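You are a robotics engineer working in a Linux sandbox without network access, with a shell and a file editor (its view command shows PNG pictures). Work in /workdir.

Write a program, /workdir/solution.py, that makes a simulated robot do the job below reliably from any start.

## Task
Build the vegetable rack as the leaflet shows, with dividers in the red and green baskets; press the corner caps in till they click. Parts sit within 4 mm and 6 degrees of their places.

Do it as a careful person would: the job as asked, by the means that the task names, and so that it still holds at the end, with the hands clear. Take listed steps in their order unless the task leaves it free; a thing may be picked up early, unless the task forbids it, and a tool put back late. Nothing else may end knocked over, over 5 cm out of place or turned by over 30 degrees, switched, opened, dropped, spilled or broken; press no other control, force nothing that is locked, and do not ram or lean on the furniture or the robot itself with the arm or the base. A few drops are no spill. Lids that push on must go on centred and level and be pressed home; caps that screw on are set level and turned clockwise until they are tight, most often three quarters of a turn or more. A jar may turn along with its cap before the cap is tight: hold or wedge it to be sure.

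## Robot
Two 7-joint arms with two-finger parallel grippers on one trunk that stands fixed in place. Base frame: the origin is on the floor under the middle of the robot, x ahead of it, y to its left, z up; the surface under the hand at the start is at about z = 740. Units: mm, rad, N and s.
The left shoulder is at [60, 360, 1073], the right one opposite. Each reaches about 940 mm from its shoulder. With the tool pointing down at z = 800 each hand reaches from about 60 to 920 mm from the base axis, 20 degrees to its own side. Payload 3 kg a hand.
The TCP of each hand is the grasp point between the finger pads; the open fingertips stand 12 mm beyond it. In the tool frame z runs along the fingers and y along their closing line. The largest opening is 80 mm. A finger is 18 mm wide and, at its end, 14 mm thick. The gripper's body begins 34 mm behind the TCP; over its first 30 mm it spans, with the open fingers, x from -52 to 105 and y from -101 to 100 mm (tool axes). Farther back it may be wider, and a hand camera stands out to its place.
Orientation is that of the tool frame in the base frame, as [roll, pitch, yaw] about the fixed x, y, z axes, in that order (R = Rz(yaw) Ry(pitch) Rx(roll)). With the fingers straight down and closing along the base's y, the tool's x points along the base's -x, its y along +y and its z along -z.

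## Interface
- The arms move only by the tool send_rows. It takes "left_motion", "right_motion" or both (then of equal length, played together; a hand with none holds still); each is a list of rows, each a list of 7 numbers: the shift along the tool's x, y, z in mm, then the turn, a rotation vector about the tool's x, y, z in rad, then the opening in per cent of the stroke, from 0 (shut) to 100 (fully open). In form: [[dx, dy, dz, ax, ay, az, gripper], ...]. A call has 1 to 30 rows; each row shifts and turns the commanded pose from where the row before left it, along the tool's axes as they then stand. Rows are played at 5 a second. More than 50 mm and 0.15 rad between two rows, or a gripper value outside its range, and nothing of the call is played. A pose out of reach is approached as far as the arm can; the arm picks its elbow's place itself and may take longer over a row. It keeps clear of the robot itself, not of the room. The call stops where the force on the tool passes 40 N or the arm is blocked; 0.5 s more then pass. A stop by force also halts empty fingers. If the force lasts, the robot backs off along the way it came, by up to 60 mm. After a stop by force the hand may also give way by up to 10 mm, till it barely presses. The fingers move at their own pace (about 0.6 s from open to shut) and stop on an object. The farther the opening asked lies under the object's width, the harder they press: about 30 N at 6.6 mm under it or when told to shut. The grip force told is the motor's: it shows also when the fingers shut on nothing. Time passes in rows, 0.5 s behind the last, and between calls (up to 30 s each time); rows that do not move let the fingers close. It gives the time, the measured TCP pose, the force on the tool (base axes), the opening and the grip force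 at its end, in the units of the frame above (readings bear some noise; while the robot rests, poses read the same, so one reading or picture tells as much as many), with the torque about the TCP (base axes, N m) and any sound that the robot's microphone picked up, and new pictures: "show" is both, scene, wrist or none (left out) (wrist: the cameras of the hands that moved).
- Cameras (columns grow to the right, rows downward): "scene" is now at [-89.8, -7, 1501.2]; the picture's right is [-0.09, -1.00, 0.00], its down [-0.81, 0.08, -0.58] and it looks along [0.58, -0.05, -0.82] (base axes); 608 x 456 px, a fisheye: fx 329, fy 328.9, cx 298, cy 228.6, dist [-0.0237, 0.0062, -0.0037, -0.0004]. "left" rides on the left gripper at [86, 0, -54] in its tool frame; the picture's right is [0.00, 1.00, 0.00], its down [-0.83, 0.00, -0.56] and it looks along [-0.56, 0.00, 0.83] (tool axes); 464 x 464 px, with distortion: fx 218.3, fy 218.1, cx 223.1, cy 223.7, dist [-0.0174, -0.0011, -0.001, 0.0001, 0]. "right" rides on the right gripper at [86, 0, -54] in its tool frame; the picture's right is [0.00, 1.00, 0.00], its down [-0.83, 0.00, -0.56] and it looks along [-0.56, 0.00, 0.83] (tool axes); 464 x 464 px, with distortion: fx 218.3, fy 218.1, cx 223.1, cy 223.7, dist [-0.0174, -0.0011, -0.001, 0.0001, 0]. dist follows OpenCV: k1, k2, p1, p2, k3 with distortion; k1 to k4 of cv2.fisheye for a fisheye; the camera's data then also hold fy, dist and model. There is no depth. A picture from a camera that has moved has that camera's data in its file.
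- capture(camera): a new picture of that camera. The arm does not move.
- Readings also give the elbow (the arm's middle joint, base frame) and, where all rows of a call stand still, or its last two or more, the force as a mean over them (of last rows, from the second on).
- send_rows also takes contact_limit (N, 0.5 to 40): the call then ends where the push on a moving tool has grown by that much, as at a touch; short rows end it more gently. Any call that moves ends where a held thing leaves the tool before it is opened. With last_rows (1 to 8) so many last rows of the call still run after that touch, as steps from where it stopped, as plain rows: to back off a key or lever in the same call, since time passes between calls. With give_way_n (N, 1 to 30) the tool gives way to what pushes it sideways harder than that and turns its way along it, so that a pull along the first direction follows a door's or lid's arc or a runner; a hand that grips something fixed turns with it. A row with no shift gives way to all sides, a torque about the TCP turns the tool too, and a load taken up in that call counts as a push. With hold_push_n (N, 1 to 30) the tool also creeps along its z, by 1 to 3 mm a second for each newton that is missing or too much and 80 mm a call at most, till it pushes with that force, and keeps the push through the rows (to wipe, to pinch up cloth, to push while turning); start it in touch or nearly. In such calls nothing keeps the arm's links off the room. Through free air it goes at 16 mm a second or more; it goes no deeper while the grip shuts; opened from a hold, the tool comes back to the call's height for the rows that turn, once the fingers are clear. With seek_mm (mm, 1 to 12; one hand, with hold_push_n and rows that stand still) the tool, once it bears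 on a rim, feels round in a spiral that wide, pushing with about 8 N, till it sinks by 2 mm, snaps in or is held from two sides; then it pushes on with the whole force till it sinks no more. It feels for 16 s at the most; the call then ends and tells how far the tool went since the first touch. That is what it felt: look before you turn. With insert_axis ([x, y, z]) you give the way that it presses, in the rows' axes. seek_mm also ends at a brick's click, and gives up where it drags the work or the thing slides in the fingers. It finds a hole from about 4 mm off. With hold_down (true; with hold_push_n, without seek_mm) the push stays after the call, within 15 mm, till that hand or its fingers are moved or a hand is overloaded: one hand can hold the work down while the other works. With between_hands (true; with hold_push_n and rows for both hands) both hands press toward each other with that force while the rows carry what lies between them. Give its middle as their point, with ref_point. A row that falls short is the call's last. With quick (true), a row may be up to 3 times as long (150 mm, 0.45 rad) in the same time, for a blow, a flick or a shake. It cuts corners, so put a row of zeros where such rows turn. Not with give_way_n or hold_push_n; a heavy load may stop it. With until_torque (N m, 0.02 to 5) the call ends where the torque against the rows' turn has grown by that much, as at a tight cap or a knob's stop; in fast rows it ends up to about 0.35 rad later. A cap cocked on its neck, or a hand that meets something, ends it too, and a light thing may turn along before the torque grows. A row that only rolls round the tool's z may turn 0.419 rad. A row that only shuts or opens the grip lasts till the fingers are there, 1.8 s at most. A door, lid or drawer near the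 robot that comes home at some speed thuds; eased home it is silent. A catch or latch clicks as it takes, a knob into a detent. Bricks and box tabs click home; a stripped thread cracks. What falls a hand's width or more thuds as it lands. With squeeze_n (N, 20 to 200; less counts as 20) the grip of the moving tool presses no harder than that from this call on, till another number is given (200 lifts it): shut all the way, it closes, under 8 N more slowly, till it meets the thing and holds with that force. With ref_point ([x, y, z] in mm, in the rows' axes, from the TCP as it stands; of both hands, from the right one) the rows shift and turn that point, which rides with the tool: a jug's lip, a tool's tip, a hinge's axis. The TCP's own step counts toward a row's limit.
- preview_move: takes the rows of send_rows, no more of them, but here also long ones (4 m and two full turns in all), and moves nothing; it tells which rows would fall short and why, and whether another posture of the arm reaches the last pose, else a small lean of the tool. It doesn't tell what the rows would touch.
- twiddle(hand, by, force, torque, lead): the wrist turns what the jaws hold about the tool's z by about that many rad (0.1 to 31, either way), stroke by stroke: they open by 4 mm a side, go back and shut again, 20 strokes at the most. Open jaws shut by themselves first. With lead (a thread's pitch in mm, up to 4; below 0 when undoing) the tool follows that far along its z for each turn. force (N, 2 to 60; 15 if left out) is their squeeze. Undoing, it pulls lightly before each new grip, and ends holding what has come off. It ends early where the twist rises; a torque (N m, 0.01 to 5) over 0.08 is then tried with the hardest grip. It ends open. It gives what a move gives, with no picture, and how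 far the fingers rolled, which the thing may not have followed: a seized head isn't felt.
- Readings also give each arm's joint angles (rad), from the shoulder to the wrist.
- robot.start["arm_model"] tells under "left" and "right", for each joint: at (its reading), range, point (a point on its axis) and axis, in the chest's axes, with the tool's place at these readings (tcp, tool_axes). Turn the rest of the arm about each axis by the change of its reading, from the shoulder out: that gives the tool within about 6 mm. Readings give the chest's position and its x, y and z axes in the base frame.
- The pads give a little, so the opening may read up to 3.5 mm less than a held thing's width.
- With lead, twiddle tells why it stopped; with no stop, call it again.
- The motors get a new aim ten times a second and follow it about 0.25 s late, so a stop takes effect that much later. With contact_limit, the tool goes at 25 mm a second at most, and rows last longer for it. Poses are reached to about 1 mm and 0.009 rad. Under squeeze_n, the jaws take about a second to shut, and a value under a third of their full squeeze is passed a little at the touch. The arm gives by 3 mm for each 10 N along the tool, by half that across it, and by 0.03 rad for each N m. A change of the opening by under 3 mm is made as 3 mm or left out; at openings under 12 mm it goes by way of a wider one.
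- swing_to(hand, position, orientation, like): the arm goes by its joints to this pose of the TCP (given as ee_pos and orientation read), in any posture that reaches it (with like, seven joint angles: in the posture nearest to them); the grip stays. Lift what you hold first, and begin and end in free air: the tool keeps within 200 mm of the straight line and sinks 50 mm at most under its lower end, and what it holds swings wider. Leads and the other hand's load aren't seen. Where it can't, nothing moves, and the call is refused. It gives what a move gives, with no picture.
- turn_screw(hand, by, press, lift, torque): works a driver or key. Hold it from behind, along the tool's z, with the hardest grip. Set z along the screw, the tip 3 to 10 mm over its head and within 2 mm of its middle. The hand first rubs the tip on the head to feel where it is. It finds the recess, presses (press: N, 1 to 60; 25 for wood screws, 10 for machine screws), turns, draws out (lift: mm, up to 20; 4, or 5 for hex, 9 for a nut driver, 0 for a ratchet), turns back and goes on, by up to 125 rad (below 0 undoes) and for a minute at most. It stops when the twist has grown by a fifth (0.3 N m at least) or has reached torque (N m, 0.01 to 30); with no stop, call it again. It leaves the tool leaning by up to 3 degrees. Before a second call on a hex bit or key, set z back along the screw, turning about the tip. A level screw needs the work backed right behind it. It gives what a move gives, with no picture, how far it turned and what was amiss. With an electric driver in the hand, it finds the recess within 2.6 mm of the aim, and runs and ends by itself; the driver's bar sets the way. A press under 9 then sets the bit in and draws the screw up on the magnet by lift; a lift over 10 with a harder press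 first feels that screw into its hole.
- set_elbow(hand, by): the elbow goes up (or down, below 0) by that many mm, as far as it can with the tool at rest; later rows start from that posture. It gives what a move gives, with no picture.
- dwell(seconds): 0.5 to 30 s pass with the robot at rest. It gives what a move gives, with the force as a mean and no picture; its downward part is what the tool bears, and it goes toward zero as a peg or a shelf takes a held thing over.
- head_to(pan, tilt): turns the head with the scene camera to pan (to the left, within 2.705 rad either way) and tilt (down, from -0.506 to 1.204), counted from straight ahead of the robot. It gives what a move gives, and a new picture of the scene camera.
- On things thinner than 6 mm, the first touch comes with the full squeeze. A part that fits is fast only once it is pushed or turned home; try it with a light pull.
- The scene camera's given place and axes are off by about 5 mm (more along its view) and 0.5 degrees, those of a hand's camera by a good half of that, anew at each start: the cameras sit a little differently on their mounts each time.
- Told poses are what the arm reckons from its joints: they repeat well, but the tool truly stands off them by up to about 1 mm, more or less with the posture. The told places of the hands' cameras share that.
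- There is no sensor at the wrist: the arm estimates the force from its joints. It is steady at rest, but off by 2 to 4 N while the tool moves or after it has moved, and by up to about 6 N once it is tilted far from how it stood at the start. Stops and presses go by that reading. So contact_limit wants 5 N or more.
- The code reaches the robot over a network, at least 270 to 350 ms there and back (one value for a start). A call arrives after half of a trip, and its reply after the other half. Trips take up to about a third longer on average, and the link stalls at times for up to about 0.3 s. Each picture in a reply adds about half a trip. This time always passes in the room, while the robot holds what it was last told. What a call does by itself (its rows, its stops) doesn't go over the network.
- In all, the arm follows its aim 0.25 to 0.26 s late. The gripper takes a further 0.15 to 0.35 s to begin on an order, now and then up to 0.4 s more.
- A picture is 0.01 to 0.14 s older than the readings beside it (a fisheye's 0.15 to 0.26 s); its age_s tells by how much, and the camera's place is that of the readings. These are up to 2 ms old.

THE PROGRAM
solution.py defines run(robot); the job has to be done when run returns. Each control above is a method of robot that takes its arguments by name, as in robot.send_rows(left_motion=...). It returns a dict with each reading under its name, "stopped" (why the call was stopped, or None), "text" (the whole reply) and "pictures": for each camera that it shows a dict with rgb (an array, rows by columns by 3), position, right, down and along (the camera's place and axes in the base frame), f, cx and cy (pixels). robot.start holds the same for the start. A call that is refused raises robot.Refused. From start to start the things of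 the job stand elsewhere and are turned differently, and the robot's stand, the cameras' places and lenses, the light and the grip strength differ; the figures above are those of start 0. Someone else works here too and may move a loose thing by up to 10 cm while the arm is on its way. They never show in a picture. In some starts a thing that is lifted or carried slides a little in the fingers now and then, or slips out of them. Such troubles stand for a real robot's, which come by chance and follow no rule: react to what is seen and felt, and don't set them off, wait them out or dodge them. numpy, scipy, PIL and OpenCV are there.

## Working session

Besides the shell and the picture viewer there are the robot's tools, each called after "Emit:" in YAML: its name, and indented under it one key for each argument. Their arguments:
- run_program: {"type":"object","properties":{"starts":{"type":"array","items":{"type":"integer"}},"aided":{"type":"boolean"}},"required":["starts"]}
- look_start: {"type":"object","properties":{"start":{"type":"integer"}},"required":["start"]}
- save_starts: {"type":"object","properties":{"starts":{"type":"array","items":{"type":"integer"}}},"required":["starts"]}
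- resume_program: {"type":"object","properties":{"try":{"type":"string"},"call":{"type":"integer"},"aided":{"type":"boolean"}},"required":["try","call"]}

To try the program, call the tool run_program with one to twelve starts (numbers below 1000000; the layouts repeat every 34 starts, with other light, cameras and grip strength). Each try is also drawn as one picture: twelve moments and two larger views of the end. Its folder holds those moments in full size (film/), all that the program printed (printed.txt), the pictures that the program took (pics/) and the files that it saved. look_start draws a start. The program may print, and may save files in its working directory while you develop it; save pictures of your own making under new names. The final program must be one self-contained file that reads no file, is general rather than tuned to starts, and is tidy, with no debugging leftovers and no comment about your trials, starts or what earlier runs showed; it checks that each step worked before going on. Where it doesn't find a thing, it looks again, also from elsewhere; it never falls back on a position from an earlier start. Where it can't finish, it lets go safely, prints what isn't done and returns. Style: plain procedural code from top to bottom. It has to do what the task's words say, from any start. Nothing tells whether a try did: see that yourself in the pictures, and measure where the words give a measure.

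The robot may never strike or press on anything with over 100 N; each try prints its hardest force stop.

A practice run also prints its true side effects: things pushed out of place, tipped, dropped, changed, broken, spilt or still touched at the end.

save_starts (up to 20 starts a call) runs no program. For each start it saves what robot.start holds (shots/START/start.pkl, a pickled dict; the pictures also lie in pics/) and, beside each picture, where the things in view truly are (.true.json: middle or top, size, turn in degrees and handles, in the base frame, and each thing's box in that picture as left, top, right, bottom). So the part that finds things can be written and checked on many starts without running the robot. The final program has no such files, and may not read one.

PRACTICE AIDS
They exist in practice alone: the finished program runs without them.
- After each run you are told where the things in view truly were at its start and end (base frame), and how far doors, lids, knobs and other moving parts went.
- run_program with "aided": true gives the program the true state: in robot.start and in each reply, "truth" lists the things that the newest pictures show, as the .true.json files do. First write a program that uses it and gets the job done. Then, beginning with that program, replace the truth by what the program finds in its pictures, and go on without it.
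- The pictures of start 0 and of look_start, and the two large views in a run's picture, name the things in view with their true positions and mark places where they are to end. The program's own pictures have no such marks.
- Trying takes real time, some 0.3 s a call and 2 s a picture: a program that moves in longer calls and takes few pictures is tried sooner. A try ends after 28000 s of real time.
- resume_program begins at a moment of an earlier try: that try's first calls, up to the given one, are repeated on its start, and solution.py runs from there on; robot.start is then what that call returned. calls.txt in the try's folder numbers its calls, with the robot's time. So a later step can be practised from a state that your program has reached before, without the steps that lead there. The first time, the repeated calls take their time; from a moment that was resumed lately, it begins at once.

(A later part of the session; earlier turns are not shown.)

```bash
cd /workdir/dev; cat e_plan.py; cat a_shapes.py
```

```text
# ---------------------------------------------------------------- choosing a grip

# How high a carried part is kept above things: high enough for it to slide in the jaws, where the arm's reach allows.
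HOVERS = (46, 40, 34, 28)

# turns: those that leave the part as it was.  grips: tool poses in its frame, each with a cost.
# opening and width: of the jaws round it and on it.  slant: the most that their line may slope.
# lookout: the height for a last look before gripping.  depth: how far it goes into its seat.
# slips: how far it may come to lie off its grip, along and about the level line between the jaws,
# their closing line and the way down; the likeliest case first.
HANDLING = dict.fromkeys(BASKETS, dict(
    turns=HALF_TURNS, opening=32, width=(1, 6), slant=0.2, lookout=100, depth=18,
    slips=[[5, 2, 8, 0.02, 0.04, 0.015], [5, 2, 32, 0.02, 0.12, 0.015]],
    grips=[(hanging([x, WALL[1], z], yaw, lean), abs(x) / 14 + (z + 24) / 5)
           for x, z, yaw, lean in grid((-58, -20, 0, 20, 58), (-24, -14), (0, np.pi), span(0.3, 0.075))]
    + [(hanging([WALL[0], y, -18], yaw, lean), 6)
       for y, yaw, lean in grid((-20, 0, 20), (-np.pi / 2, np.pi / 2), span(0.3, 0.075))]))
HANDLING["divider"] = dict(
    turns=HALF_TURNS + [DOWN @ turn for turn in HALF_TURNS],
    opening=24, width=(1.5, 6), slant=0.2, lookout=64, depth=46,
    slips=[[2, 3, 2, 0.02, 0.03, 0.02], [3, 3, 35, 0.02, 0.03, 0.02], [5, 3, 8, 0.02, 0.12, 0.02]],
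    grips=[(hanging([x, 0, z + 7 * abs(lean)], 0, lean), abs(x) / 8 + (z - 7) / 1.5)
           for x, z, lean in grid(span(25, 25), (7, 12, 19), span(0.45, 0.075))])
HANDLING["post"] = dict(
    turns=SPINS + [DOWN @ spin for spin in SPINS], opening=44, width=(12, 25), slant=0.2, lookout=55, depth=18,
    slips=[[2.4, 2, 2.4, 0.02, 0.04, 1e-4], [4, 2, 30, 0.02, 0.1, 1e-4], [5, 3, 8, 0.02, 0.2, 1e-4]],
    grips=[(hanging(z * Z, 0, lean), (z - 19) / 1.5) for z in (19, 24) for lean in span(0.9, 0.15)])
HANDLING["cap"] = dict(
    turns=SPINS, opening=37, width=(19, 27), slant=0.2, lookout=35, depth=12,
    slips=[[5, 3, 10, 0.02, 0.25, 1e-4]],
    grips=[(hanging((2 + 10 * np.cos(lean) + 9 * abs(np.sin(lean))) * Z, 0, lean) @ pose(-2 * Z), 0)
           for lean in span(1.5, 0.15)]
    + [(hanging([-side * 3.3, 0, 2 + 10 * np.cos(lean) + 9 * np.sin(lean)], 0, -side * lean) @ pose(-2 * Z), 2)
       for side, lean in grid((-1, 1), (0.45, 0.6, 0.75, 0.9, 1.05, 1.2))]
    + [(hanging(5 * Z, 0, side * lean) @ pose(-7 * Z), 10) for side, lean in grid((-1, 1), (1.1, 1.3, 1.55))])

# A post that has fallen over may also be taken from its side, with the fingertips, anywhere along its length.
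FALLEN_POST = dict(HANDLING["post"], opening=31, grips=HANDLING["post"]["grips"] + [
    (hanging(z * Z, 0, lean) @ pose(-short * Z), short + abs(z - 20) / 5 + 8 * (0.7 < lean < 1.3))
    for z, short, lean in grid((-26, -18, -9, 0, 9, 15, 20, 26, 40), (6, 8.5), span(1.5, 0.15))
    if abs(lean) > 0.5 and (48 - z) * np.cos(lean) < 27])

# Grips to pass a part on to the other hand: a flat divider across its edges, an upturned cap by its pin.
# shown: how the part is turned when the hands meet.
PASSING = dict(
    divider=dict(HANDLING["divider"], opening=80, width=(50, 60), slant=1.1, lookout=45, depth=18,
                 slips=[[3, 2, 2, 0.03, 0.03, 0.02]], shown=[np.eye(4)],
                 grips=[(pose([x, 10.5, 0], np.pi / 2 * X) @ pose(turn=np.pi * Z), (x + 50) / 4) for x in (-50, -36)]),
    cap=dict(HANDLING["cap"], opening=34, width=(10, 16), grips=[(pose(-14 * Z), 0)],
             shown=[pose(turn=side * np.pi / 2 * X) for side in (-1, 1)]))

# Ways to stand the shut fingers behind a part that they are to push: low, or high enough to clear a ring.
SWEEPING = dict(opening=0, slant=0.2, grips=[
    (hanging([0, 0, z + 9 * abs(np.sin(lean))], yaw, lean) @ pose(-12 * Z), z)
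    for z, yaw, lean in grid((1.5, 7, 12, 17), span(np.pi, np.pi / 4)[1:], span(0.72, 0.24))])


def clearances(heights):
    """For the fingers, the hand and the forearm: the map padded by several margins, and the cost of each's breach."""
    floored = np.maximum(heights, BOARD)
    return [[(padded(heights, margin), cost) for margin, cost in ((0, np.inf), (4, 2), (7, 1))],
            [(padded(floored, margin), cost) for margin, cost in ((0, np.inf), (3, 20), (9, 2), (18, 1))],
            [(padded(floored, margin), cost) for margin, cost in ((55, np.inf), (68, 2), (80, 1))]]


def grip_costs(cell, hand, how, kind, T, maps, headroom, ruled_out=()):
    """For a part at T: how awkward each of its turns and grips is for this arm (infinite if impossible)."""
    poses = np.array([T @ turn @ grip for turn in how["turns"] for grip, _ in how["grips"]])
    _, bearing, _, roll, *lean = about_shoulder(hand, poses).T
    tilt = np.hypot(*lean)
    strain = np.maximum(*[abs(stretch(hand, shifted(poses, rise * Z)) - 468) for rise in (0, headroom)])
    costs = (tilt / 0.35) ** 2 + ((roll + 0.4) / 2.2) ** 4 + (np.maximum(strain - 205, 0) / 22) ** 2 + bearing ** 2
    elbow_room = np.linalg.norm(wrist_centres(hand, poses) - shoulder(other_hand(hand)), axis=1)
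    costs += np.where(elbow_room < 290, np.inf, (np.maximum(380 - elbow_room, 0) / 30) ** 2)
    costs[(tilt > 1.6) | (strain > 248) | (abs(roll + 0.8) > 2.7) | (abs(poses[:, 2, 1]) > how["slant"])] = np.inf
    costs[np.isin(np.arange(len(costs)) % len(how["grips"]), ruled_out)] = np.inf
    for failed in cell["failed"][hand]:
        apart = np.linalg.norm((poses - failed)[:, :3] * [30, 30, 30, 1], axis=(1, 2))
        costs += 200 / (1 + apart) ** 1.7
    viable = np.flatnonzero(np.isfinite(costs))
    if len(viable):
        fingers = finger_cloud(how["opening"])
        fingers = carried(poses[viable], fingers[abs(fingers[:, 1]) > 0.55 * how["opening"]])
        if how is not PASSING["divider"]:
            costs[viable[fingers[..., 2].min(1) < min(underside(kind, T), BOARD) + 1]] = np.inf
        clouds = fingers, carried(poses[viable], HAND_CLOUD), forearm_points(hand, poses[viable])
        for points, margins in zip(clouds, maps):
            for heights, cost in margins:
                costs[viable[rise_needed(heights, points) > 0]] += cost
    return costs.reshape(len(how["turns"]), -1)


def seat_pose(seat):
    return seat["base"]["pose"] @ seat["local"]


def spot_seat(T):
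    """A place to set a part down at that is no part of the rack."""
    return dict(base=dict(kind=None, pose=T), local=np.eye(4))


def all_plans(cell, parts, seats, liking, how):
    """For each hand, part and seat the least awkward way; liking adds to the cost of a part and a seat."""
    kind, before, plans = parts[0]["kind"], clearances(relief(cell)), []
    after = clearances(relief(cell, parts[0])) if len(parts) == 1 else before
    for hand in [hand for hand in SIDES if hand != cell["waiting"]]:
        picks = [grip_costs(cell, hand, how, kind, part["pose"], before, how["lookout"]) for part in parts]
        ruled_out = np.flatnonzero(np.isinf(picks).all(axis=(0, 1)))
        places = [grip_costs(cell, hand, how, kind, seat_pose(seat), after, how["depth"] + HOVERS[-1], ruled_out)
                  for seat in seats]
        for (part, pick), (seat, place) in itertools.product(zip(parts, picks), zip(seats, places)):
            costs = pick.min(0) + place.min(0) + [cost for _, cost in how["grips"]]
            costs += distance(part["pose"], seat_pose(seat)) / 150
            n = costs.argmin()
            taken, placed = how["turns"][pick[:, n].argmin()], how["turns"][place[:, n].argmin()]
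            grip = taken @ how["grips"][n][0]
            plans.append(dict(cost=costs[n] + 0.6 * (hand != cell["busy"]) + liking(part, seat), hand=hand, how=how,
                              part=part, seat=seat, grip=grip, held=inverse(grip), turn=placed @ inverse(taken)))
    return plans


def best_plan(*arguments):
    return min(all_plans(*arguments), key=lambda plan: plan["cost"])


def tool_poses(plan):
    """Where the tool takes hold of the part, and where it lets go."""
    return plan["part"]["pose"] @ plan["grip"], seat_pose(plan["seat"]) @ plan["turn"] @ plan["grip"]


def carrying_way(cell, plan, start, goal):
    """Poses that carry the part from start to a place above the tool's goal."""
    aboves = np.array([shifted(goal, (plan["how"]["depth"] + hover) * Z) for hover in HOVERS])
    n = np.maximum(stretch(plan["hand"], aboves), EASY_STRETCH - 5).argmin()
    return route(cell, plan["hand"], start, aboves[n], plan["part"], shifted(plan["held"], (HOVERS[n] - 22) * Z))


def thinned(way):
    """Enough of a route's poses to stand for it in a preview."""
    return way[1:-2:len(way) // 11 + 1] + way[-2:]


def falls_short(cell, hand, poses):
    rows = rows_through([tool_pose(cell, hand), *poses], 40, step=2000.0, turn=2.0)
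    return "fall short" in cell["robot"].preview_move(**{hand + "_motion": rows})["text"]


def first_shortfall(cell, plan):
    """The first of the plan's two tool poses that the arm can't get to, or None."""
    hand, (pick, place), poses = plan["hand"], tool_poses(plan), []
    for way, goal in ((route(cell, hand, tool_pose(cell, hand), shifted(pick, plan["how"]["lookout"] * Z)), pick),
                      (carrying_way(cell, plan, pick, place), place)):
        poses += thinned(way) + [goal]
        if falls_short(cell, hand, poses):
            log("PREVIEW", len(poses))
            return goal
    return None


def no_liking(part, seat):
    return 0


def handling(parts):
    fallen = all(part["kind"] == "post" and abs(part["pose"][2, 2]) < 0.9 for part in parts)
    return FALLEN_POST if fallen else HANDLING[parts[0]["kind"]]


def choose(cell, parts, seats, liking=no_liking, how=None):
    """The best plan that the arm can really follow, or None."""
    for _ in range(12 if parts and seats else 0):
        plan = best_plan(cell, parts, seats, liking, how or handling(parts))
        log("PLAN", plan["part"]["kind"], plan["hand"], round(plan["cost"], 1), plan["part"]["pose"][:3, 3], seat_pose(plan["seat"])[:3, 3], about_shoulder(plan["hand"], np.array(tool_poses(plan)))[:, 3:].ravel(), plan["grip"][:3, 3])
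        if not np.isfinite(plan["cost"]):
            break
        make_room(cell, plan["hand"])
        if first_shortfall(cell, plan) is None:
            return plan
        park(cell, plan["hand"])
        shortfall = first_shortfall(cell, plan)
        if shortfall is None:
            return plan
        cell["failed"][plan["hand"]].append(shortfall)
    return None
"""Build the vegetable rack: dividers, posts, baskets and caps in the leaflet's order.

Poses are 4x4 matrices in the base frame (mm, rad). Every part is found by matching a
model of its edges to the pictures, and looked at again before it is gripped, while it
is held over its place, and after it has been let go.
"""
import contextlib
import functools
import itertools
import re

import cv2
import numpy as np
from scipy.ndimage import maximum_filter1d
from scipy.optimize import least_squares
from scipy.spatial.transform import Rotation

# ---------------------------------------------------------------- the kit's measures

TABLE = 740.0
BOARD = 752.0
HOLDER_TOP = 772.0
RING_TOP = 767.5
CAP_RING_OFFSET = 75.0
RED_RIM = 810.0
RACK_TOP = 1047.0
BASKET_HEIGHT = 50.0
BASKET_FLOOR = 46.0
WALL = (111.2, 66.2)
SOCKETS = [(sx * 103.0, sy * 58.0) for sx in (-1, 1) for sy in (-1, 1)]
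SLOTS = (-36.3, 36.3)
POST_BODY = 60.0
DIVIDER_HALF = (63.5, 2.0, 28.0)
POST_PROFILE = [(0, -48), (5, -48), (7.4, -44), (7.4, -30), (11, -30),
                (11, 30), (7.4, 30), (7.4, 44), (5, 48), (0, 48)]
CAP_PROFILE = [(0, -12), (4.8, -12), (7, -8.5), (7, 0), (12.5, 0), (12.5, 10), (9.7, 15), (0, 15)]
BASKETS = ("red", "yellow", "green")
KIT = dict(red=1, yellow=1, green=1, divider=4, post=8, cap=4)
NAMES = {kind: kind + " basket" * (kind in BASKETS) for kind in KIT}

X, Y, Z = np.eye(3)


# ---------------------------------------------------------------- poses

def pose(position=(0, 0, 0), turn=(0, 0, 0)):
    T = np.eye(4)
    T[:3, :3] = Rotation.from_rotvec(np.array(turn, float)).as_matrix()
    T[:3, 3] = position
    return T


def inverse(T):
    out = np.eye(4)
    out[:3, :3] = T[:3, :3].T
    out[:3, 3] = -T[:3, 3] @ T[:3, :3]
    return out


def apply(T, points):
    return np.asarray(points, float) @ T[:3, :3].T + T[:3, 3]


def shifted(T, by):
    return pose(by) @ T


def turn_of(T):
    return Rotation.from_matrix(T[:3, :3]).as_rotvec()


def unit(v):
    return v / np.maximum(np.linalg.norm(v, axis=-1, keepdims=True), 1e-9)


def across(v, axis):
    """The direction of v's part at right angles to the axis."""
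    return unit(v - (v * axis).sum(-1, keepdims=True) * axis)


def distance(A, B):
    return np.linalg.norm(A[:3, 3] - B[:3, 3])


def heading(T):
    return np.arctan2(T[1, 0], T[0, 0])


def grid(*axes):
    return np.array(list(itertools.product(*axes)), float)


def span(reach, step):
    count = int(round(reach / step))
    return np.arange(-count, count + 1) * step


def box(x0, x1, y0, y1, z0, z1):
    return np.sort(np.array([[x0, y0, z0], [x1, y1, z1]], float), axis=0)


def box_points(corners, step, faces=1):
    """Points on the faces of a box; with faces=2, on its edges."""
    points = grid(*[np.linspace(a, b, int((b - a) / step) + 2) for a, b in corners.T])
    return points[np.isclose(points[:, None], corners).sum(axis=(1, 2)) >= faces]


def box_cloud(solid, face_step, edge_step):
    return np.vstack([box_points(solid, face_step), box_points(solid, edge_step, faces=2)])


# ---------------------------------------------------------------- shapes
# An edge sample is (point, normal of one face, normal of the other, is it on the outline).
# It shows where just one of its faces looks at the camera; a crease always shows.

def crease(point, face, outward):
    return point, face + 0.01 * outward, -face + 0.01 * outward, False


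def lathe_edges(profile, centre=(0, 0, 0), facets=32, step=6.0):
    profile = np.array(profile, float)
    runs = np.diff(profile, axis=0)
    slopes = unit(runs[:, ::-1] * [1, -1])
    edges = []
    for angle in np.arange(facets) * 2 * np.pi / facets:
        out, left, right = [np.array([np.cos(angle + d), np.sin(angle + d), 0])
                            for d in (0, np.pi / facets, -np.pi / facets)]
        for k, (run, (nr, nz)) in enumerate(zip(runs, slopes)):
            count = int(np.ceil(abs(run[1]) / step))
            for r, z in profile[k] + run * (np.arange(count)[:, None] + 0.5) / max(count, 1):
                edges.append((centre + r * out + z * Z, nr * left + nz * Z, nr * right + nz * Z, True))
            if k and runs[k - 1, 0] * run[1] > runs[k - 1, 1] * run[0]:
                (r, z), (pr, pz) = profile[k], slopes[k - 1]
                edges.append((centre + r * out + z * Z, pr * out + pz * Z, nr * out + nz * Z, True))
    return edges


def circle_creases(radius, centre, inward=False, count=24):
    outs = [np.array([np.cos(a), np.sin(a), 0]) for a in np.arange(count) * 2 * np.pi / count]
    return [crease(centre + radius * out, Z, -out if inward else out) for out in outs]


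def make_shape(edges, boxes, cloud):
    points, first, second, outline = (np.array(column) for column in zip(*edges))
    return dict(points=points, first=first, second=second, outline=outline, boxes=np.array(boxes),
                cloud=np.unique(np.round(cloud), axis=0), radius=np.linalg.norm(points, axis=1).max())


def lathe_shape(profile, creases=()):
    boxes = [box(-0.7 * r0, 0.7 * r0, -0.7 * r0, 0.7 * r0, z0, z1)
             for (r0, z0), (r1, z1) in zip(profile, profile[1:]) if r0 == r1]
    cloud = [edge[0] for edge in lathe_edges(profile, facets=12, step=8.0)]
    return make_shape(lathe_edges(profile) + list(creases), boxes, cloud)


def divider_shape():
    half = np.array(DIVIDER_HALF)
    edges = []
    for along, a, b in ((0, 1, 2), (2, 0, 1), (1, 2, 0)):
        stations = span(half[along] - 4, 5.0) if along != 1 else span(0.8, 0.4)
        for sa, sb, s in grid((-1, 1), (-1, 1), stations):
            na, nb = sa * np.eye(3)[a], sb * np.eye(3)[b]
            point = s * np.eye(3)[along] + (half[a] - 0.1) * na + (half[b] - 0.1) * nb
            edges.append((point, na, nb, True))
            if along == 1:
                edges += [crease(point, na, nb)] * 2
    solid = np.array([-half, half])
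    return make_shape(edges, [solid * [0.99, 0.8, 0.98]], box_cloud(solid, 8.0, 3.0))


def basket_shape():
    """The origin is in the middle of the rim, x runs along the long walls."""
    low = -BASKET_HEIGHT
    edges, boxes = [], [box(-110, 110, -65, 65, low + 0.5, -BASKET_FLOOR - 0.5)]
    for x, y in SOCKETS:
        centre = np.array([x, y, 0])
        tube = lathe_edges([(0, low), (12, low), (12, 0), (0, 0)], centre, step=12.0)
        edges += [edge for edge in tube if ((edge[0] - centre)[:2] * np.sign([x, y])).max() > 9]
        edges += circle_creases(8.9, centre, inward=True) + circle_creases(11.9, centre)
        boxes.append(box(x - 8.4, x + 8.4, y - 8.4, y + 8.4, low + 0.5, -1))
    for s in (-1, 1):
        for out, along, middle, reach in ((s * X, Y, WALL[0], 42), (s * Y, X, WALL[1], 84)):
            for station in span(reach, 7.0):
                top = middle * out + station * along
                edges += [(top + 1.7 * out, Z, out, True), (top + 1.7 * out + low * Z, -Z, out, True),
                          crease(top + 1.7 * out, Z, out), crease(top - 1.7 * out, Z, -out)]
            ends = [(middle + d) * out + d * (reach + 6) * along for d in (-1, 1)]
            boxes.append(np.sort([ends[0] + (low + 0.5) * Z, ends[1] - Z], axis=0))
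    for i, j in grid(range(-7, 8), range(-3, 4)):
        for side in (X, -X, Y, -Y):
            edges.append((np.array([12 * i, 12.57 * j, -BASKET_FLOOR]) + side * [2.9, 3.1, 0], Z, -side, False))
    cloud = [box_cloud(solid, 10.0, 4.0) for solid in boxes] + [[edge[0] for edge in edges if not edge[3]]]
    return make_shape(edges, boxes, np.vstack(cloud))


SHAPES = dict.fromkeys(BASKETS, basket_shape())
SHAPES["post"] = lathe_shape(POST_PROFILE, circle_creases(11, 30 * Z))
SHAPES["cap"] = lathe_shape(CAP_PROFILE, circle_creases(9.7, 15 * Z, count=40))
SHAPES["divider"] = divider_shape()
SHAPES["board"] = dict(boxes=np.array([box(-247, 87, -417, 417, -20, -4)]), radius=500)


def finger_boxes(width):
    gap = width / 2
    tiers = ((9, 0, 14, -8, 12), (10, 8, 22, -20, -8), (11, 13, 29, -34, -20))
    return [box(-half, half, s * (gap + inner), s * (gap + outer), z0, z1)
            for half, inner, outer, z0, z1 in tiers for s in (-1, 1)]


def finger_cloud(width):
    return np.vstack([box_points(solid, 4.0) for solid in finger_boxes(width)])


# The top of each kind's holder, in the frame of a part that stands in it.
DISC = np.array([point for point in grid(span(11, 1), span(11, 1), [0]) if np.linalg.norm(point) < 11.5])
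HOLDERS = dict(post=DISC - 32.5 * Z, cap=DISC - 2 * Z, divider=box_points(box(-67, 67, -6, 6, -8, -8), 2.0))
HAND_BOXES = [box(-18, 18, -101, 101, -100, -34), box(-24, 24, -101, 101, -100, -44),
              box(-53, 70, -18, 18, -95, -62), box(-53, -24, -18, 18, -90, -44),
              box(68, 106, -18, 18, -85, -46), box(-45, 45, -45, 45, -290, -80),
              box(-75, 45, -75, 75, -155, -105)]
```

```bash
cd /workdir/dev; cat d_survey.py; cat c_arms.py
```

```text
# ---------------------------------------------------------------- knowing where the parts are

SURE = 0.55
LIKELY = 0.4
CLEAR_MATCH = dict(dict.fromkeys(BASKETS, 0.58), divider=0.7, post=0.63, cap=0.68)


def parts_of(cell, kind):
    return [part for part in cell["parts"] if part["kind"] == kind]


def all_but(cell, part):
    return [other for other in cell["parts"] if other is not part]


def screens(cell, part=None):
    """What may hide a part from view: the other parts and the board's edge."""
    return all_but(cell, part) + [cell["board"]]


def underside(kind, T):
    return apply(T, SHAPES[kind]["cloud"])[:, 2].min()


def around(centre, reach):
    return centre[0] - reach, centre[0] + reach, centre[1] - reach, centre[1] + reach


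def is_propped(cell, kind, T):
    """Whether a part at T would touch something that stands on the table."""
    return rise_needed(padded(relief(cell), 5), carried(T[None], SHAPES[kind]["cloud"]))[0] > 0


def plausible(cell, views, kind, T):
    """Whether a further part could lie at T: on the table or against something on it, neither sunk nor afloat."""
    if not is_new(cell, kind, T) or kind in BASKETS and T[2, 2] < 0:
        return False
    if underside(kind, T) > BOARD + 4:
        return is_propped(cell, kind, T)
    rim = np.array([[*T[:2, 3], TABLE] + (SHAPES[kind]["radius"] + 12) * spin[:3, 0] for spin in SPINS])
    wood = np.concatenate([sample(layers(view, "wood")[1], project(view, rim))[unhidden(view, rim, cell["parts"])]
                           for view in views])
    return underside(kind, T) > TABLE - 4 and wood.sum() > 0.3 * len(wood) + 2


def is_new(cell, kind, T):
    return all(distance(T, part["pose"]) > 15 for part in parts_of(cell, kind))


def missing(cell, kind):
    return KIT[kind] - len(parts_of(cell, kind))


def find(cell, views, kind, area, levels):
    """Add the parts of this kind that the views clearly show upright. Returns spots worth a closer look."""
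    leads = []
    for T, quality in detect(views, kind, area, levels, screens(cell), missing(cell, kind) + 1):
        log("FIND", kind, round(quality, 2), T[:3, 3], T[2, 2].round(2), plausible(cell, views, kind, T))
        if missing(cell, kind) and quality > LIKELY and plausible(cell, views, kind, T):
            if quality > CLEAR_MATCH[kind] and T[2, 2] > 0.98:
                cell["parts"].append(dict(kind=kind, pose=T, fitted=False, searched=False))
            else:
                leads.append(T[:3, 3])
    return leads


def views_round(cell, centre, height=170):
    """Pictures of a spot from three sides, each from where the hand can come lowest."""
    hand = "left" if centre[1] > 0 else "right"
    bearing, maps, views = np.arctan2(*(centre - shoulder(hand))[1::-1]), obstacles(cell), []
    for side in (-1.0, 0.0, 1.0):
        poses = np.array([pose(centre, (bearing + side + yaw) * Z) @ hanging([-back, 0, height])
                          for back, yaw in grid((45, 100), (0, -0.3, 0.3))])
        rises = np.maximum(rise_to_clear(maps, hand, poses), 0) // 25
        views.append(look_from(cell, hand, poses[rises.argmin()], centre))
    return views


def best_match(cell, views, kind, spot, reach, guesses=()):
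    """The best match for a further part of this kind within reach of the spot."""
    top, others = max(rims(cell)), screens(cell)
    levels = {BOARD} if kind in BASKETS else {TABLE, BOARD, min(rims(cell)) - BASKET_FLOOR, top - BASKET_FLOOR,
                                              dict(divider=HOLDER_TOP, post=top - 18, cap=top - 12)[kind]}
    rest = [blanked(view, parts_of(cell, kind)) for view in views]
    matches = detect(rest, kind, around(spot, reach), list(levels), others, 2)
    matches += [(T, quality - 0.1 * (not is_propped(cell, kind, T)))
                for T, quality in detect_tumbled(rest, kind, around(spot, reach), top + 130, others, guesses)]
    log("NOTE search", kind, spot, [(round(q, 2), M[:3, 3], M[2, 2].round(2), plausible(cell, views, kind, M)) for M, q in sorted(matches, key=quality_of)[::-1][:3]])
    return max([(None, 0)] + [match for match in matches if plausible(cell, views, kind, match[0])], key=quality_of)


def search(cell, kind, leads):
    """Find a missing part, looking first round the leads and then all over the table."""
    x, y = parts_of(cell, "red")[0]["pose"][:2, 3]
    spots = sorted(grid((x - 190, x + 20), (y + 290, y, y - 290)),
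                   key=lambda spot: np.linalg.norm(spot - [*leads, (x, y)][0][:2]))
    heights, best = padded(relief(cell), 15), (None, 0.5)
    for spot in [*leads, *spots]:
        spot = np.array([*spot[:2], np.clip(heights[map_cells(spot)] - 70, BOARD, max(rims(cell)))])
        T, quality = best_match(cell, views_round(cell, spot), kind, spot, 165)
        if quality > 0.45 and (kind == "cap" or np.linalg.norm(T[:3, 3] - 20 * Z - spot) > 50):
            views = views_round(cell, T[:3, 3] - 20 * Z, 110 if kind == "cap" else 170)
            closer = best_match(cell, views, kind, T[:3, 3], 50, [T])
            T, quality = max(closer, (T, (quality + closer[1]) / 2 - 0.03), key=quality_of)
        best = max(best, (T, quality), key=quality_of)
        if quality > CLEAR_MATCH[kind]:
            break
    if best[0] is None:
        raise Failure(f"a {NAMES[kind]} can't be found")
    log("NOTE found", kind, round(best[1], 2), best[0][:3, 3], best[0][2, 2].round(2), check(kind, best[0]))
    cell["parts"].append(dict(kind=kind, pose=best[0], fitted=False, searched=True))


def shift_rack(cell, basket, T):
    """Note that this basket of the rack, and so all of the rack, stands at T."""
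    turn = (heading(T) - heading(basket["pose"]) + np.pi / 2) % np.pi - np.pi / 2
    change = pose([*T[:2, 3], 0], turn * Z) @ pose(-basket["pose"][:3, 3] * [1, 1, 0])
    for part in cell["parts"]:
        if part["fitted"]:
            part["pose"] = change @ part["pose"]


def find_rack(cell):
    """Look again where the rack stands, by its top basket."""
    top = max((part for part in cell["parts"] if part["fitted"] and part["kind"] in BASKETS),
              key=lambda part: part["pose"][2, 3])
    centre, kind = top["pose"][:3, 3], top["kind"]
    views, others = views_round(cell, centre - 30 * Z), all_but(cell, top)
    matches = [settle(views, kind, top["pose"], 6, others)]
    if matches[0][1] < CLEAR_MATCH[kind] + 0.1:
        matches += detect(views, kind, around(centre, 130), [centre[2] - RESTS[kind][0][0][2, 3]], others, 1)
    T, quality = max(matches, key=quality_of)
    log("NOTE rack", round(quality, 2), T[:3, 3] - centre, check(kind, T))
    if quality < LIKELY:
        raise Failure("the rack doesn't stand as it should")
    shift_rack(cell, top, T)


def find_baskets(cell):
    """Rough places of the baskets, from the head's camera."""
    for pan, tilt in ((0.0, 0.9), (0.15, 0.75), (-0.15, 1.05)):
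        cell["reading"] = cell["robot"].head_to(pan=pan, tilt=tilt)
        scene = make_view(cell["reading"]["pictures"]["scene"])
        matches = [detect([scene], kind, (300, 950, -600, 600), [BOARD], (), 1) for kind in BASKETS]
        if matches[0]:
            cell["fixtures"] = backdrop(scene, matches[0][0][0][:3, 3])
            return [dict(kind=kind, pose=T, fitted=kind == "red", searched=False)
                    for kind, match in zip(BASKETS, matches) for T, _ in match]
    raise Failure("the red basket can't be found")


def calibrate_hand(cell, hand, red):
    """Look at the red basket from three sides to learn how this hand's camera sits. Returns the views."""
    side, views, fits = SIDES[hand], [], []
    for offset, yaw in (([-70, 50 * side, 210], 0), ([0, 0, 80], 0), ([0, 15 * side, 95], -side * np.pi / 2)):
        centre = red["pose"][:3, 3]
        views.append(look_from(cell, hand, hanging(centre + offset, yaw), centre))
        T, quality = fit(views[-1:], "red", red["pose"], [15, 15, 6, 0.015, 0.015, 0.04])
        if quality < SURE:
            T, quality = max([(T, quality), *detect(views[-1:], "red", around(centre, 130), [BOARD], (), 1)],
                             key=quality_of)
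        log("CAL", hand, round(quality, 2), T[:3, 3])
        if quality < LIKELY:
            raise Hitch("the red basket isn't where it seemed to be")
        red["pose"] = T
        fits.append(T)
    mount, red["pose"] = calibrate(views, fits)
    cell["mounts"][hand] = cell["mounts"][hand] @ mount
    return [dict(view, camera=view["camera"] @ mount) for view in views]


def note_holders(cell):
    """Map the holders: one under each standing post and divider, and a cap's ring beyond each outer post."""
    middle = parts_of(cell, "red")[0]["pose"][1, 3]
    holders = [dict(part) for part in parts_of(cell, "post") + parts_of(cell, "divider")
               if abs(part["pose"][2, 2]) > 0.98]
    for x, y in [holder["pose"][:2, 3] for holder in holders if abs(holder["pose"][1, 3] - middle) > 180]:
        holders.append(dict(kind="cap", pose=pose([x, y + np.sign(y - middle) * CAP_RING_OFFSET, BOARD + 12])))
    for holder in holders:
        holder["pose"] = pose(holder["pose"][:3, 3], heading(holder["pose"]) * Z)
        add_to_map(cell["fixtures"], apply(holder["pose"], HOLDERS[holder["kind"]]))
    cell["holders"] = holders


def survey(cell):
    """Find the kit's parts and their holders. A cap that lies hidden may be left until the board is emptier."""
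    for hand in SIDES:
        park(cell, hand)
    cell["parts"] = find_baskets(cell)
    red, views = cell["parts"][0], []
    for hand, side in SIDES.items():
        views += calibrate_hand(cell, hand, red)
        for back, out, up, lean in ((200, 130, 210, 0.3), (200, 330, 210, 0.3), (110, 300, 230, 0.1)):
            spot = red["pose"][:3, 3] + [-back, out * side, up]
            views.append(look_from(cell, hand, hanging(spot, 0, lean), spot - 270 * Z))
    x, y = red["pose"][:2, 3]
    areas = dict.fromkeys(list(KIT)[1:], (200, x + 150, y - 480, y + 480))
    areas.update({basket["kind"]: around(basket["pose"][:3, 3], 30) for basket in cell["parts"][1:]})
    cell["parts"], cell["board"] = [red], dict(kind="board", pose=pose([x, y, BOARD]))
    leads = {kind: find(cell, views, kind, area, [BOARD, TABLE] if kind == "cap" else [BOARD])
             for kind, area in areas.items()}
    for kind, spots in leads.items():
        with contextlib.suppress(*[Failure] * (kind == "cap")):
            while missing(cell, kind):
                search(cell, kind, [spot for spot in spots if is_new(cell, kind, pose(spot))])
    note_holders(cell)

# ---------------------------------------------------------------- the arms' geometry

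SIDES = dict(left=1, right=-1)
DOWN = pose(turn=np.pi * Y)
EASY_STRETCH = 700.0
PARKED = [-0.85, -0.45, 0, 2.33, 0, 1.27, -0.35]
HAND_CLOUD = np.vstack([box_cloud(solid, 14.0, 5.0 if solid[1, 2] > -70 else 14.0) for solid in HAND_BOXES])
TOOL_CLOUD = np.vstack([HAND_CLOUD, finger_cloud(50)])


def shoulder(hand):
    return np.array([60.0, SIDES[hand] * 360.0, 1073.0])


def hanging(position, yaw=0.0, lean=0.0):
    """A pose with the fingers pointing down, or leaning towards the camera's side."""
    return pose(position, yaw * Z) @ pose(turn=lean * Y) @ DOWN


def wrist_centres(hand, poses):
    axis = poses[:, :3, 2]
    flange = poses[:, :3, 3] - 207 * axis
    return flange + 88 * across(shoulder(hand) - flange, axis)


def stretch(hand, poses):
    return np.linalg.norm(wrist_centres(hand, poses) - shoulder(hand), axis=1)


def forearm_points(hand, poses):
    """Points in the forearm and in the housing on the wrist's inner side, for an elbow that is more or less up."""
    axis, length, points = poses[:, :3, 2], stretch(hand, poses)[:, None], []
    back = (shoulder(hand) - wrist_centres(hand, poses)) / length
    bend = np.arccos(np.clip((length ** 2 + 393 ** 2 - 327 ** 2) / (2 * 393 * length), -1, 1))
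    for swivel in (-0.2, 0.1, 0.4):
        up = across(Z + swivel * SIDES[hand] * np.cross(back, Z), back)
        along = np.cos(bend) * back + np.sin(bend) * up
        out = across(along, axis)
        wrists = poses[:, :3, 3] - 207 * axis + 88 * out
        points += [wrists + gone * along for gone in range(0, 300, 60)]
        points.append(wrists + 75 * SIDES[hand] * np.cross(out, axis))
    return np.stack(points, axis=1)


def about_shoulder(hand, poses):
    """Poses as radius, bearing, height, the last joint's roll and the tool's lean (two numbers)."""
    x, y, _ = (poses[:, :3, 3] - shoulder(hand)).T
    bearing = np.arctan2(y, x)
    turns = Rotation.from_rotvec(-bearing[:, None] * Z) * Rotation.from_matrix(poses[:, :3, :3])
    axis = turns.apply(Z)
    lean = unit(np.cross(-Z, axis)) * np.arccos(np.clip(-axis[:, 2:], -1, 1))
    ahead = (Rotation.from_rotvec(-lean) * turns).apply(-X)
    roll = (SIDES[hand] * np.arctan2(ahead[:, 1], ahead[:, 0]) + 3.93) % (2 * np.pi) - 3.93
    return np.column_stack([np.hypot(x, y), bearing, poses[:, 2, 3], roll, lean[:, :2]])


def arc(hand, start, goal, widest):
    """Poses from start to goal round the shoulder, within a radius, rolling the way that the last joint can."""
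    a, b = about_shoulder(hand, np.array([start, goal]))
    corners = [a, np.append(min(a[0], widest), a[1:]), np.append(min(b[0], widest), b[1:]), b]
    stations = [a]
    for a, b in zip(corners, corners[1:]):
        length = np.linalg.norm((b - a) * [1, max(a[0], b[0]), 1, 280, 280, 280])
        stations += list(np.linspace(a, b, int(np.ceil(length / 38)) + 1)[1:])
    return np.array([pose(shoulder(hand) * [1, 1, 0], bearing * Z) @ pose([radius, 0, z], [*lean, 0])
                     @ hanging([0, 0, 0], SIDES[hand] * roll) for radius, bearing, z, roll, *lean in stations])


def within_reach(hand, T, pivot):
    """T, leaned about the pivot just enough to be easy for the arm."""
    axis = unit(np.cross(Z, T[:3, 3] - shoulder(hand)))
    poses = np.array([pose(pivot, lean * axis) @ shifted(T, -np.array(pivot))
                      for lean in sorted(span(0.7, 0.05), key=abs)])
    return poses[np.maximum(abs(stretch(hand, poses) - 475), 205).argmin()]


# ---------------------------------------------------------------- keeping clear

MAP_CORNER, MAP_SIZE, MAP_CELL = np.array([0, -800]), (600, 800), 2.0


def map_cells(points):
    cells = np.round((points[..., :2] - MAP_CORNER) / MAP_CELL).astype(int)
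    return tuple(np.moveaxis(np.clip(cells, 0, np.array(MAP_SIZE) - 1), -1, 0))


def add_to_map(heights, points):
    np.maximum.at(heights, map_cells(points), points[:, 2])


def rims(cell):
    """The heights of the rack's baskets so far."""
    return [part["pose"][2, 3] for part in cell["parts"] if part["fitted"] and part["kind"] in BASKETS]


def relief(cell, skip=None):
    """A map of how high the things on the table stand, and a hand that waits to pass something on."""
    heights = cell["fixtures"].copy()
    if cell["waiting"]:
        cloud = np.vstack([HAND_CLOUD, finger_cloud(jaw_width(cell, cell["waiting"]))])
        add_to_map(heights, apply(tool_pose(cell, cell["waiting"]), cloud))
    for part in cell["parts"]:
        if part is not skip:
            add_to_map(heights, apply(part["pose"], SHAPES[part["kind"]]["cloud"]))
    return heights - cell["leeway"]


def backdrop(view, centre):
    """A map of the pale things that rise behind the board: the leaflet and the wall."""
    points = np.column_stack([grid(*map(range, MAP_SIZE)) * MAP_CELL + MAP_CORNER, np.full(np.prod(MAP_SIZE), TABLE)])
    paleness = sample(layers(view, "post")[0], project(view, points))
    usual = np.median(paleness[np.linalg.norm(points[:, :2] - centre[:2], axis=1) < 300])
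    pale = ((paleness > usual + 1.6) & (points[:, 0] > centre[0] + 80)).reshape(MAP_SIZE).astype(np.uint8)
    pale = cv2.morphologyEx(pale, cv2.MORPH_OPEN, np.ones((5, 5)))
    pale = np.maximum.accumulate(cv2.morphologyEx(pale, cv2.MORPH_CLOSE, np.ones((35, 35))), axis=0)
    return np.float32(pale * np.minimum(TABLE + 30 + 4 * MAP_CELL * np.cumsum(pale, axis=0), 1020))


def padded(heights, margin):
    """The map with everything on it grown by the margin."""
    cells = max(round(margin / MAP_CELL), 1)
    square = np.ones((2 * int(0.42 * cells) + 1,) * 2)
    diamond = cv2.getStructuringElement(cv2.MORPH_CROSS, (3, 3))
    return cv2.dilate(cv2.dilate(heights, square), diamond, iterations=cells - int(0.42 * cells)) + margin


def rise_needed(heights, points):
    """How far each set of points has to rise to lie above the map."""
    return (heights[map_cells(points)] - points[..., 2]).max(1)


def carried(poses, cloud):
    return cloud @ poses[:, :3, :3].transpose(0, 2, 1) + poses[:, None, :3, 3]


def obstacles(cell, load=None):
    """The maps that the hand and the forearm keep above on their way."""
    heights = np.maximum(relief(cell, load), RED_RIM) + cell["allowance"]
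    return padded(heights, 22), padded(heights, 85)


def rise_to_clear(maps, hand, poses, cloud=TOOL_CLOUD):
    return np.maximum(rise_needed(maps[0], carried(poses, cloud)), rise_needed(maps[1], forearm_points(hand, poses)))


def route(cell, hand, start, goal, load=None, held=None):
    """Poses from start to goal that keep the arm, and a load at its pose in the hand, above everything."""
    maps, ways = obstacles(cell, load), []
    cloud = np.vstack([TOOL_CLOUD, apply(held, SHAPES[load["kind"]]["cloud"])]) if load else TOOL_CLOUD
    for widest in (2000, 760, 720, 680, 640, 600):
        poses = arc(hand, start, goal, widest)
        needed = poses[:, 2, 3] + rise_to_clear(maps, hand, poses, cloud)
        ridge = np.minimum(np.maximum.accumulate(needed), np.maximum.accumulate(needed[::-1])[::-1])
        poses[:, 2, 3] = np.maximum(poses[:, 2, 3], maximum_filter1d(ridge, 3))
        ways.append((stretch(hand, poses).max(), poses))
        if ways[-1][0] < EASY_STRETCH:
            break
    return [start, *min(ways, key=lambda way: round(way[0] / 3))[1], goal]


# ---------------------------------------------------------------- moving and looking

class Hitch(Exception):
    """A step went wrong in a way that calls for a fresh look and another try."""


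class Failure(Exception):
    """The job can't be finished."""


def tool_pose(cell, hand):
    T = pose(cell["reading"][hand + "_ee_pos"])
    T[:3, :3] = Rotation.from_euler("xyz", cell["reading"][hand + "_orientation"]).as_matrix()
    return T


def jaw_width(cell, hand):
    return cell["reading"][hand + "_gripper_width"]


def rows_through(poses, opening, step=45.0, turn=0.145):
    rows = []
    for change in (inverse(A) @ B for A, B in zip(poses, poses[1:])):
        shift, spin = change[:3, 3], turn_of(change)
        count = int(np.ceil(max(np.linalg.norm(shift) / step, np.linalg.norm(spin) / turn) - 1e-3))
        rows += [[*Rotation.from_rotvec(-spin * k / count).apply(shift / count), *spin / count, opening / 0.8]
                 for k in range(count)]
    return np.array(rows).tolist()


def play(cell, hand, rows, **options):
    """Play the rows. Returns whether they ended at a touch; anything else that stops them is a hitch."""
    for first in range(0, len(rows), 30):
        reading = cell["robot"].send_rows(**{hand + "_motion": rows[first:first + 30]}, show="none", **options)
        cell["reading"] = reading
        cell["clicks"] += len(re.findall("heard.*(snap|click)", reading["text"]))
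        if "as much as was asked" in (reading["stopped"] or ""):
            return True
        if reading["stopped"] or "out of reach" in reading["text"]:
            raise Hitch(f"the {hand} arm stopped: {reading['stopped'] or 'out of reach'}")
    return False


def follow(cell, hand, poses, step=45.0, **options):
    return play(cell, hand, rows_through([tool_pose(cell, hand), *poses], cell["opening"][hand], step), **options)


def lift(cell, hand, by, step=45.0, **options):
    return follow(cell, hand, [shifted(tool_pose(cell, hand), by * Z)], step, **options)


def set_jaws(cell, hand, opening):
    if opening != cell["opening"][hand]:
        cell["opening"][hand] = opening
        play(cell, hand, [[0, 0, 0, 0, 0, 0, opening / 0.8]])


def travel(cell, hand, goal):
    follow(cell, hand, route(cell, hand, tool_pose(cell, hand), goal))


def other_hand(hand):
    return "left" if hand == "right" else "right"


def park(cell, hand):
    """Take the arm to its side of the table, and straighten out its posture there."""
    spot = hanging([330, SIDES[hand] * 670, 1150], SIDES[hand] * 0.5)
    if distance(spot, tool_pose(cell, hand)) > 20:
        try:
            travel(cell, hand, spot)
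        except Hitch:
            here = tool_pose(cell, hand)
            follow(cell, hand, [shifted(here, 50 * across((spot - here)[:3, 3], Z))], 5.0, contact_limit=8)
            raise
    if np.abs(np.subtract(cell["reading"][hand + "_joint angles"], PARKED)[:3]).max() > 0.9:
        angles = Rotation.from_matrix(spot[:3, :3]).as_euler("xyz")
        with contextlib.suppress(cell["robot"].Refused):
            cell["reading"] = cell["robot"].swing_to(
                hand=hand, position=spot[:3, 3].tolist(), orientation=angles.tolist(), like=PARKED)


def make_room(cell, hand):
    """Get the other arm out of this one's way."""
    if not cell["waiting"]:
        park(cell, other_hand(hand))


def look(cell, camera):
    picture = cell["robot"].capture(camera=camera)["pictures"][camera]
    if camera == "scene":
        return make_view(picture)
    return make_view(picture, cell["mounts"][camera], tool_pose(cell, camera), jaw_width(cell, camera), max(rims(cell)))


def look_from(cell, hand, T, target):
    """Go to the pose, or as near as is safe and easy while still facing the target, and take a picture."""
    make_room(cell, hand)
    cell["opening"][hand], start = 80, tool_pose(cell, hand)
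    for _ in range(3):
        way = route(cell, hand, start, within_reach(hand, T, target))
        T = shifted(T, (way[-2] - way[-1])[:3, 3])
    follow(cell, hand, way[:-1])
    return look(cell, hand)
```

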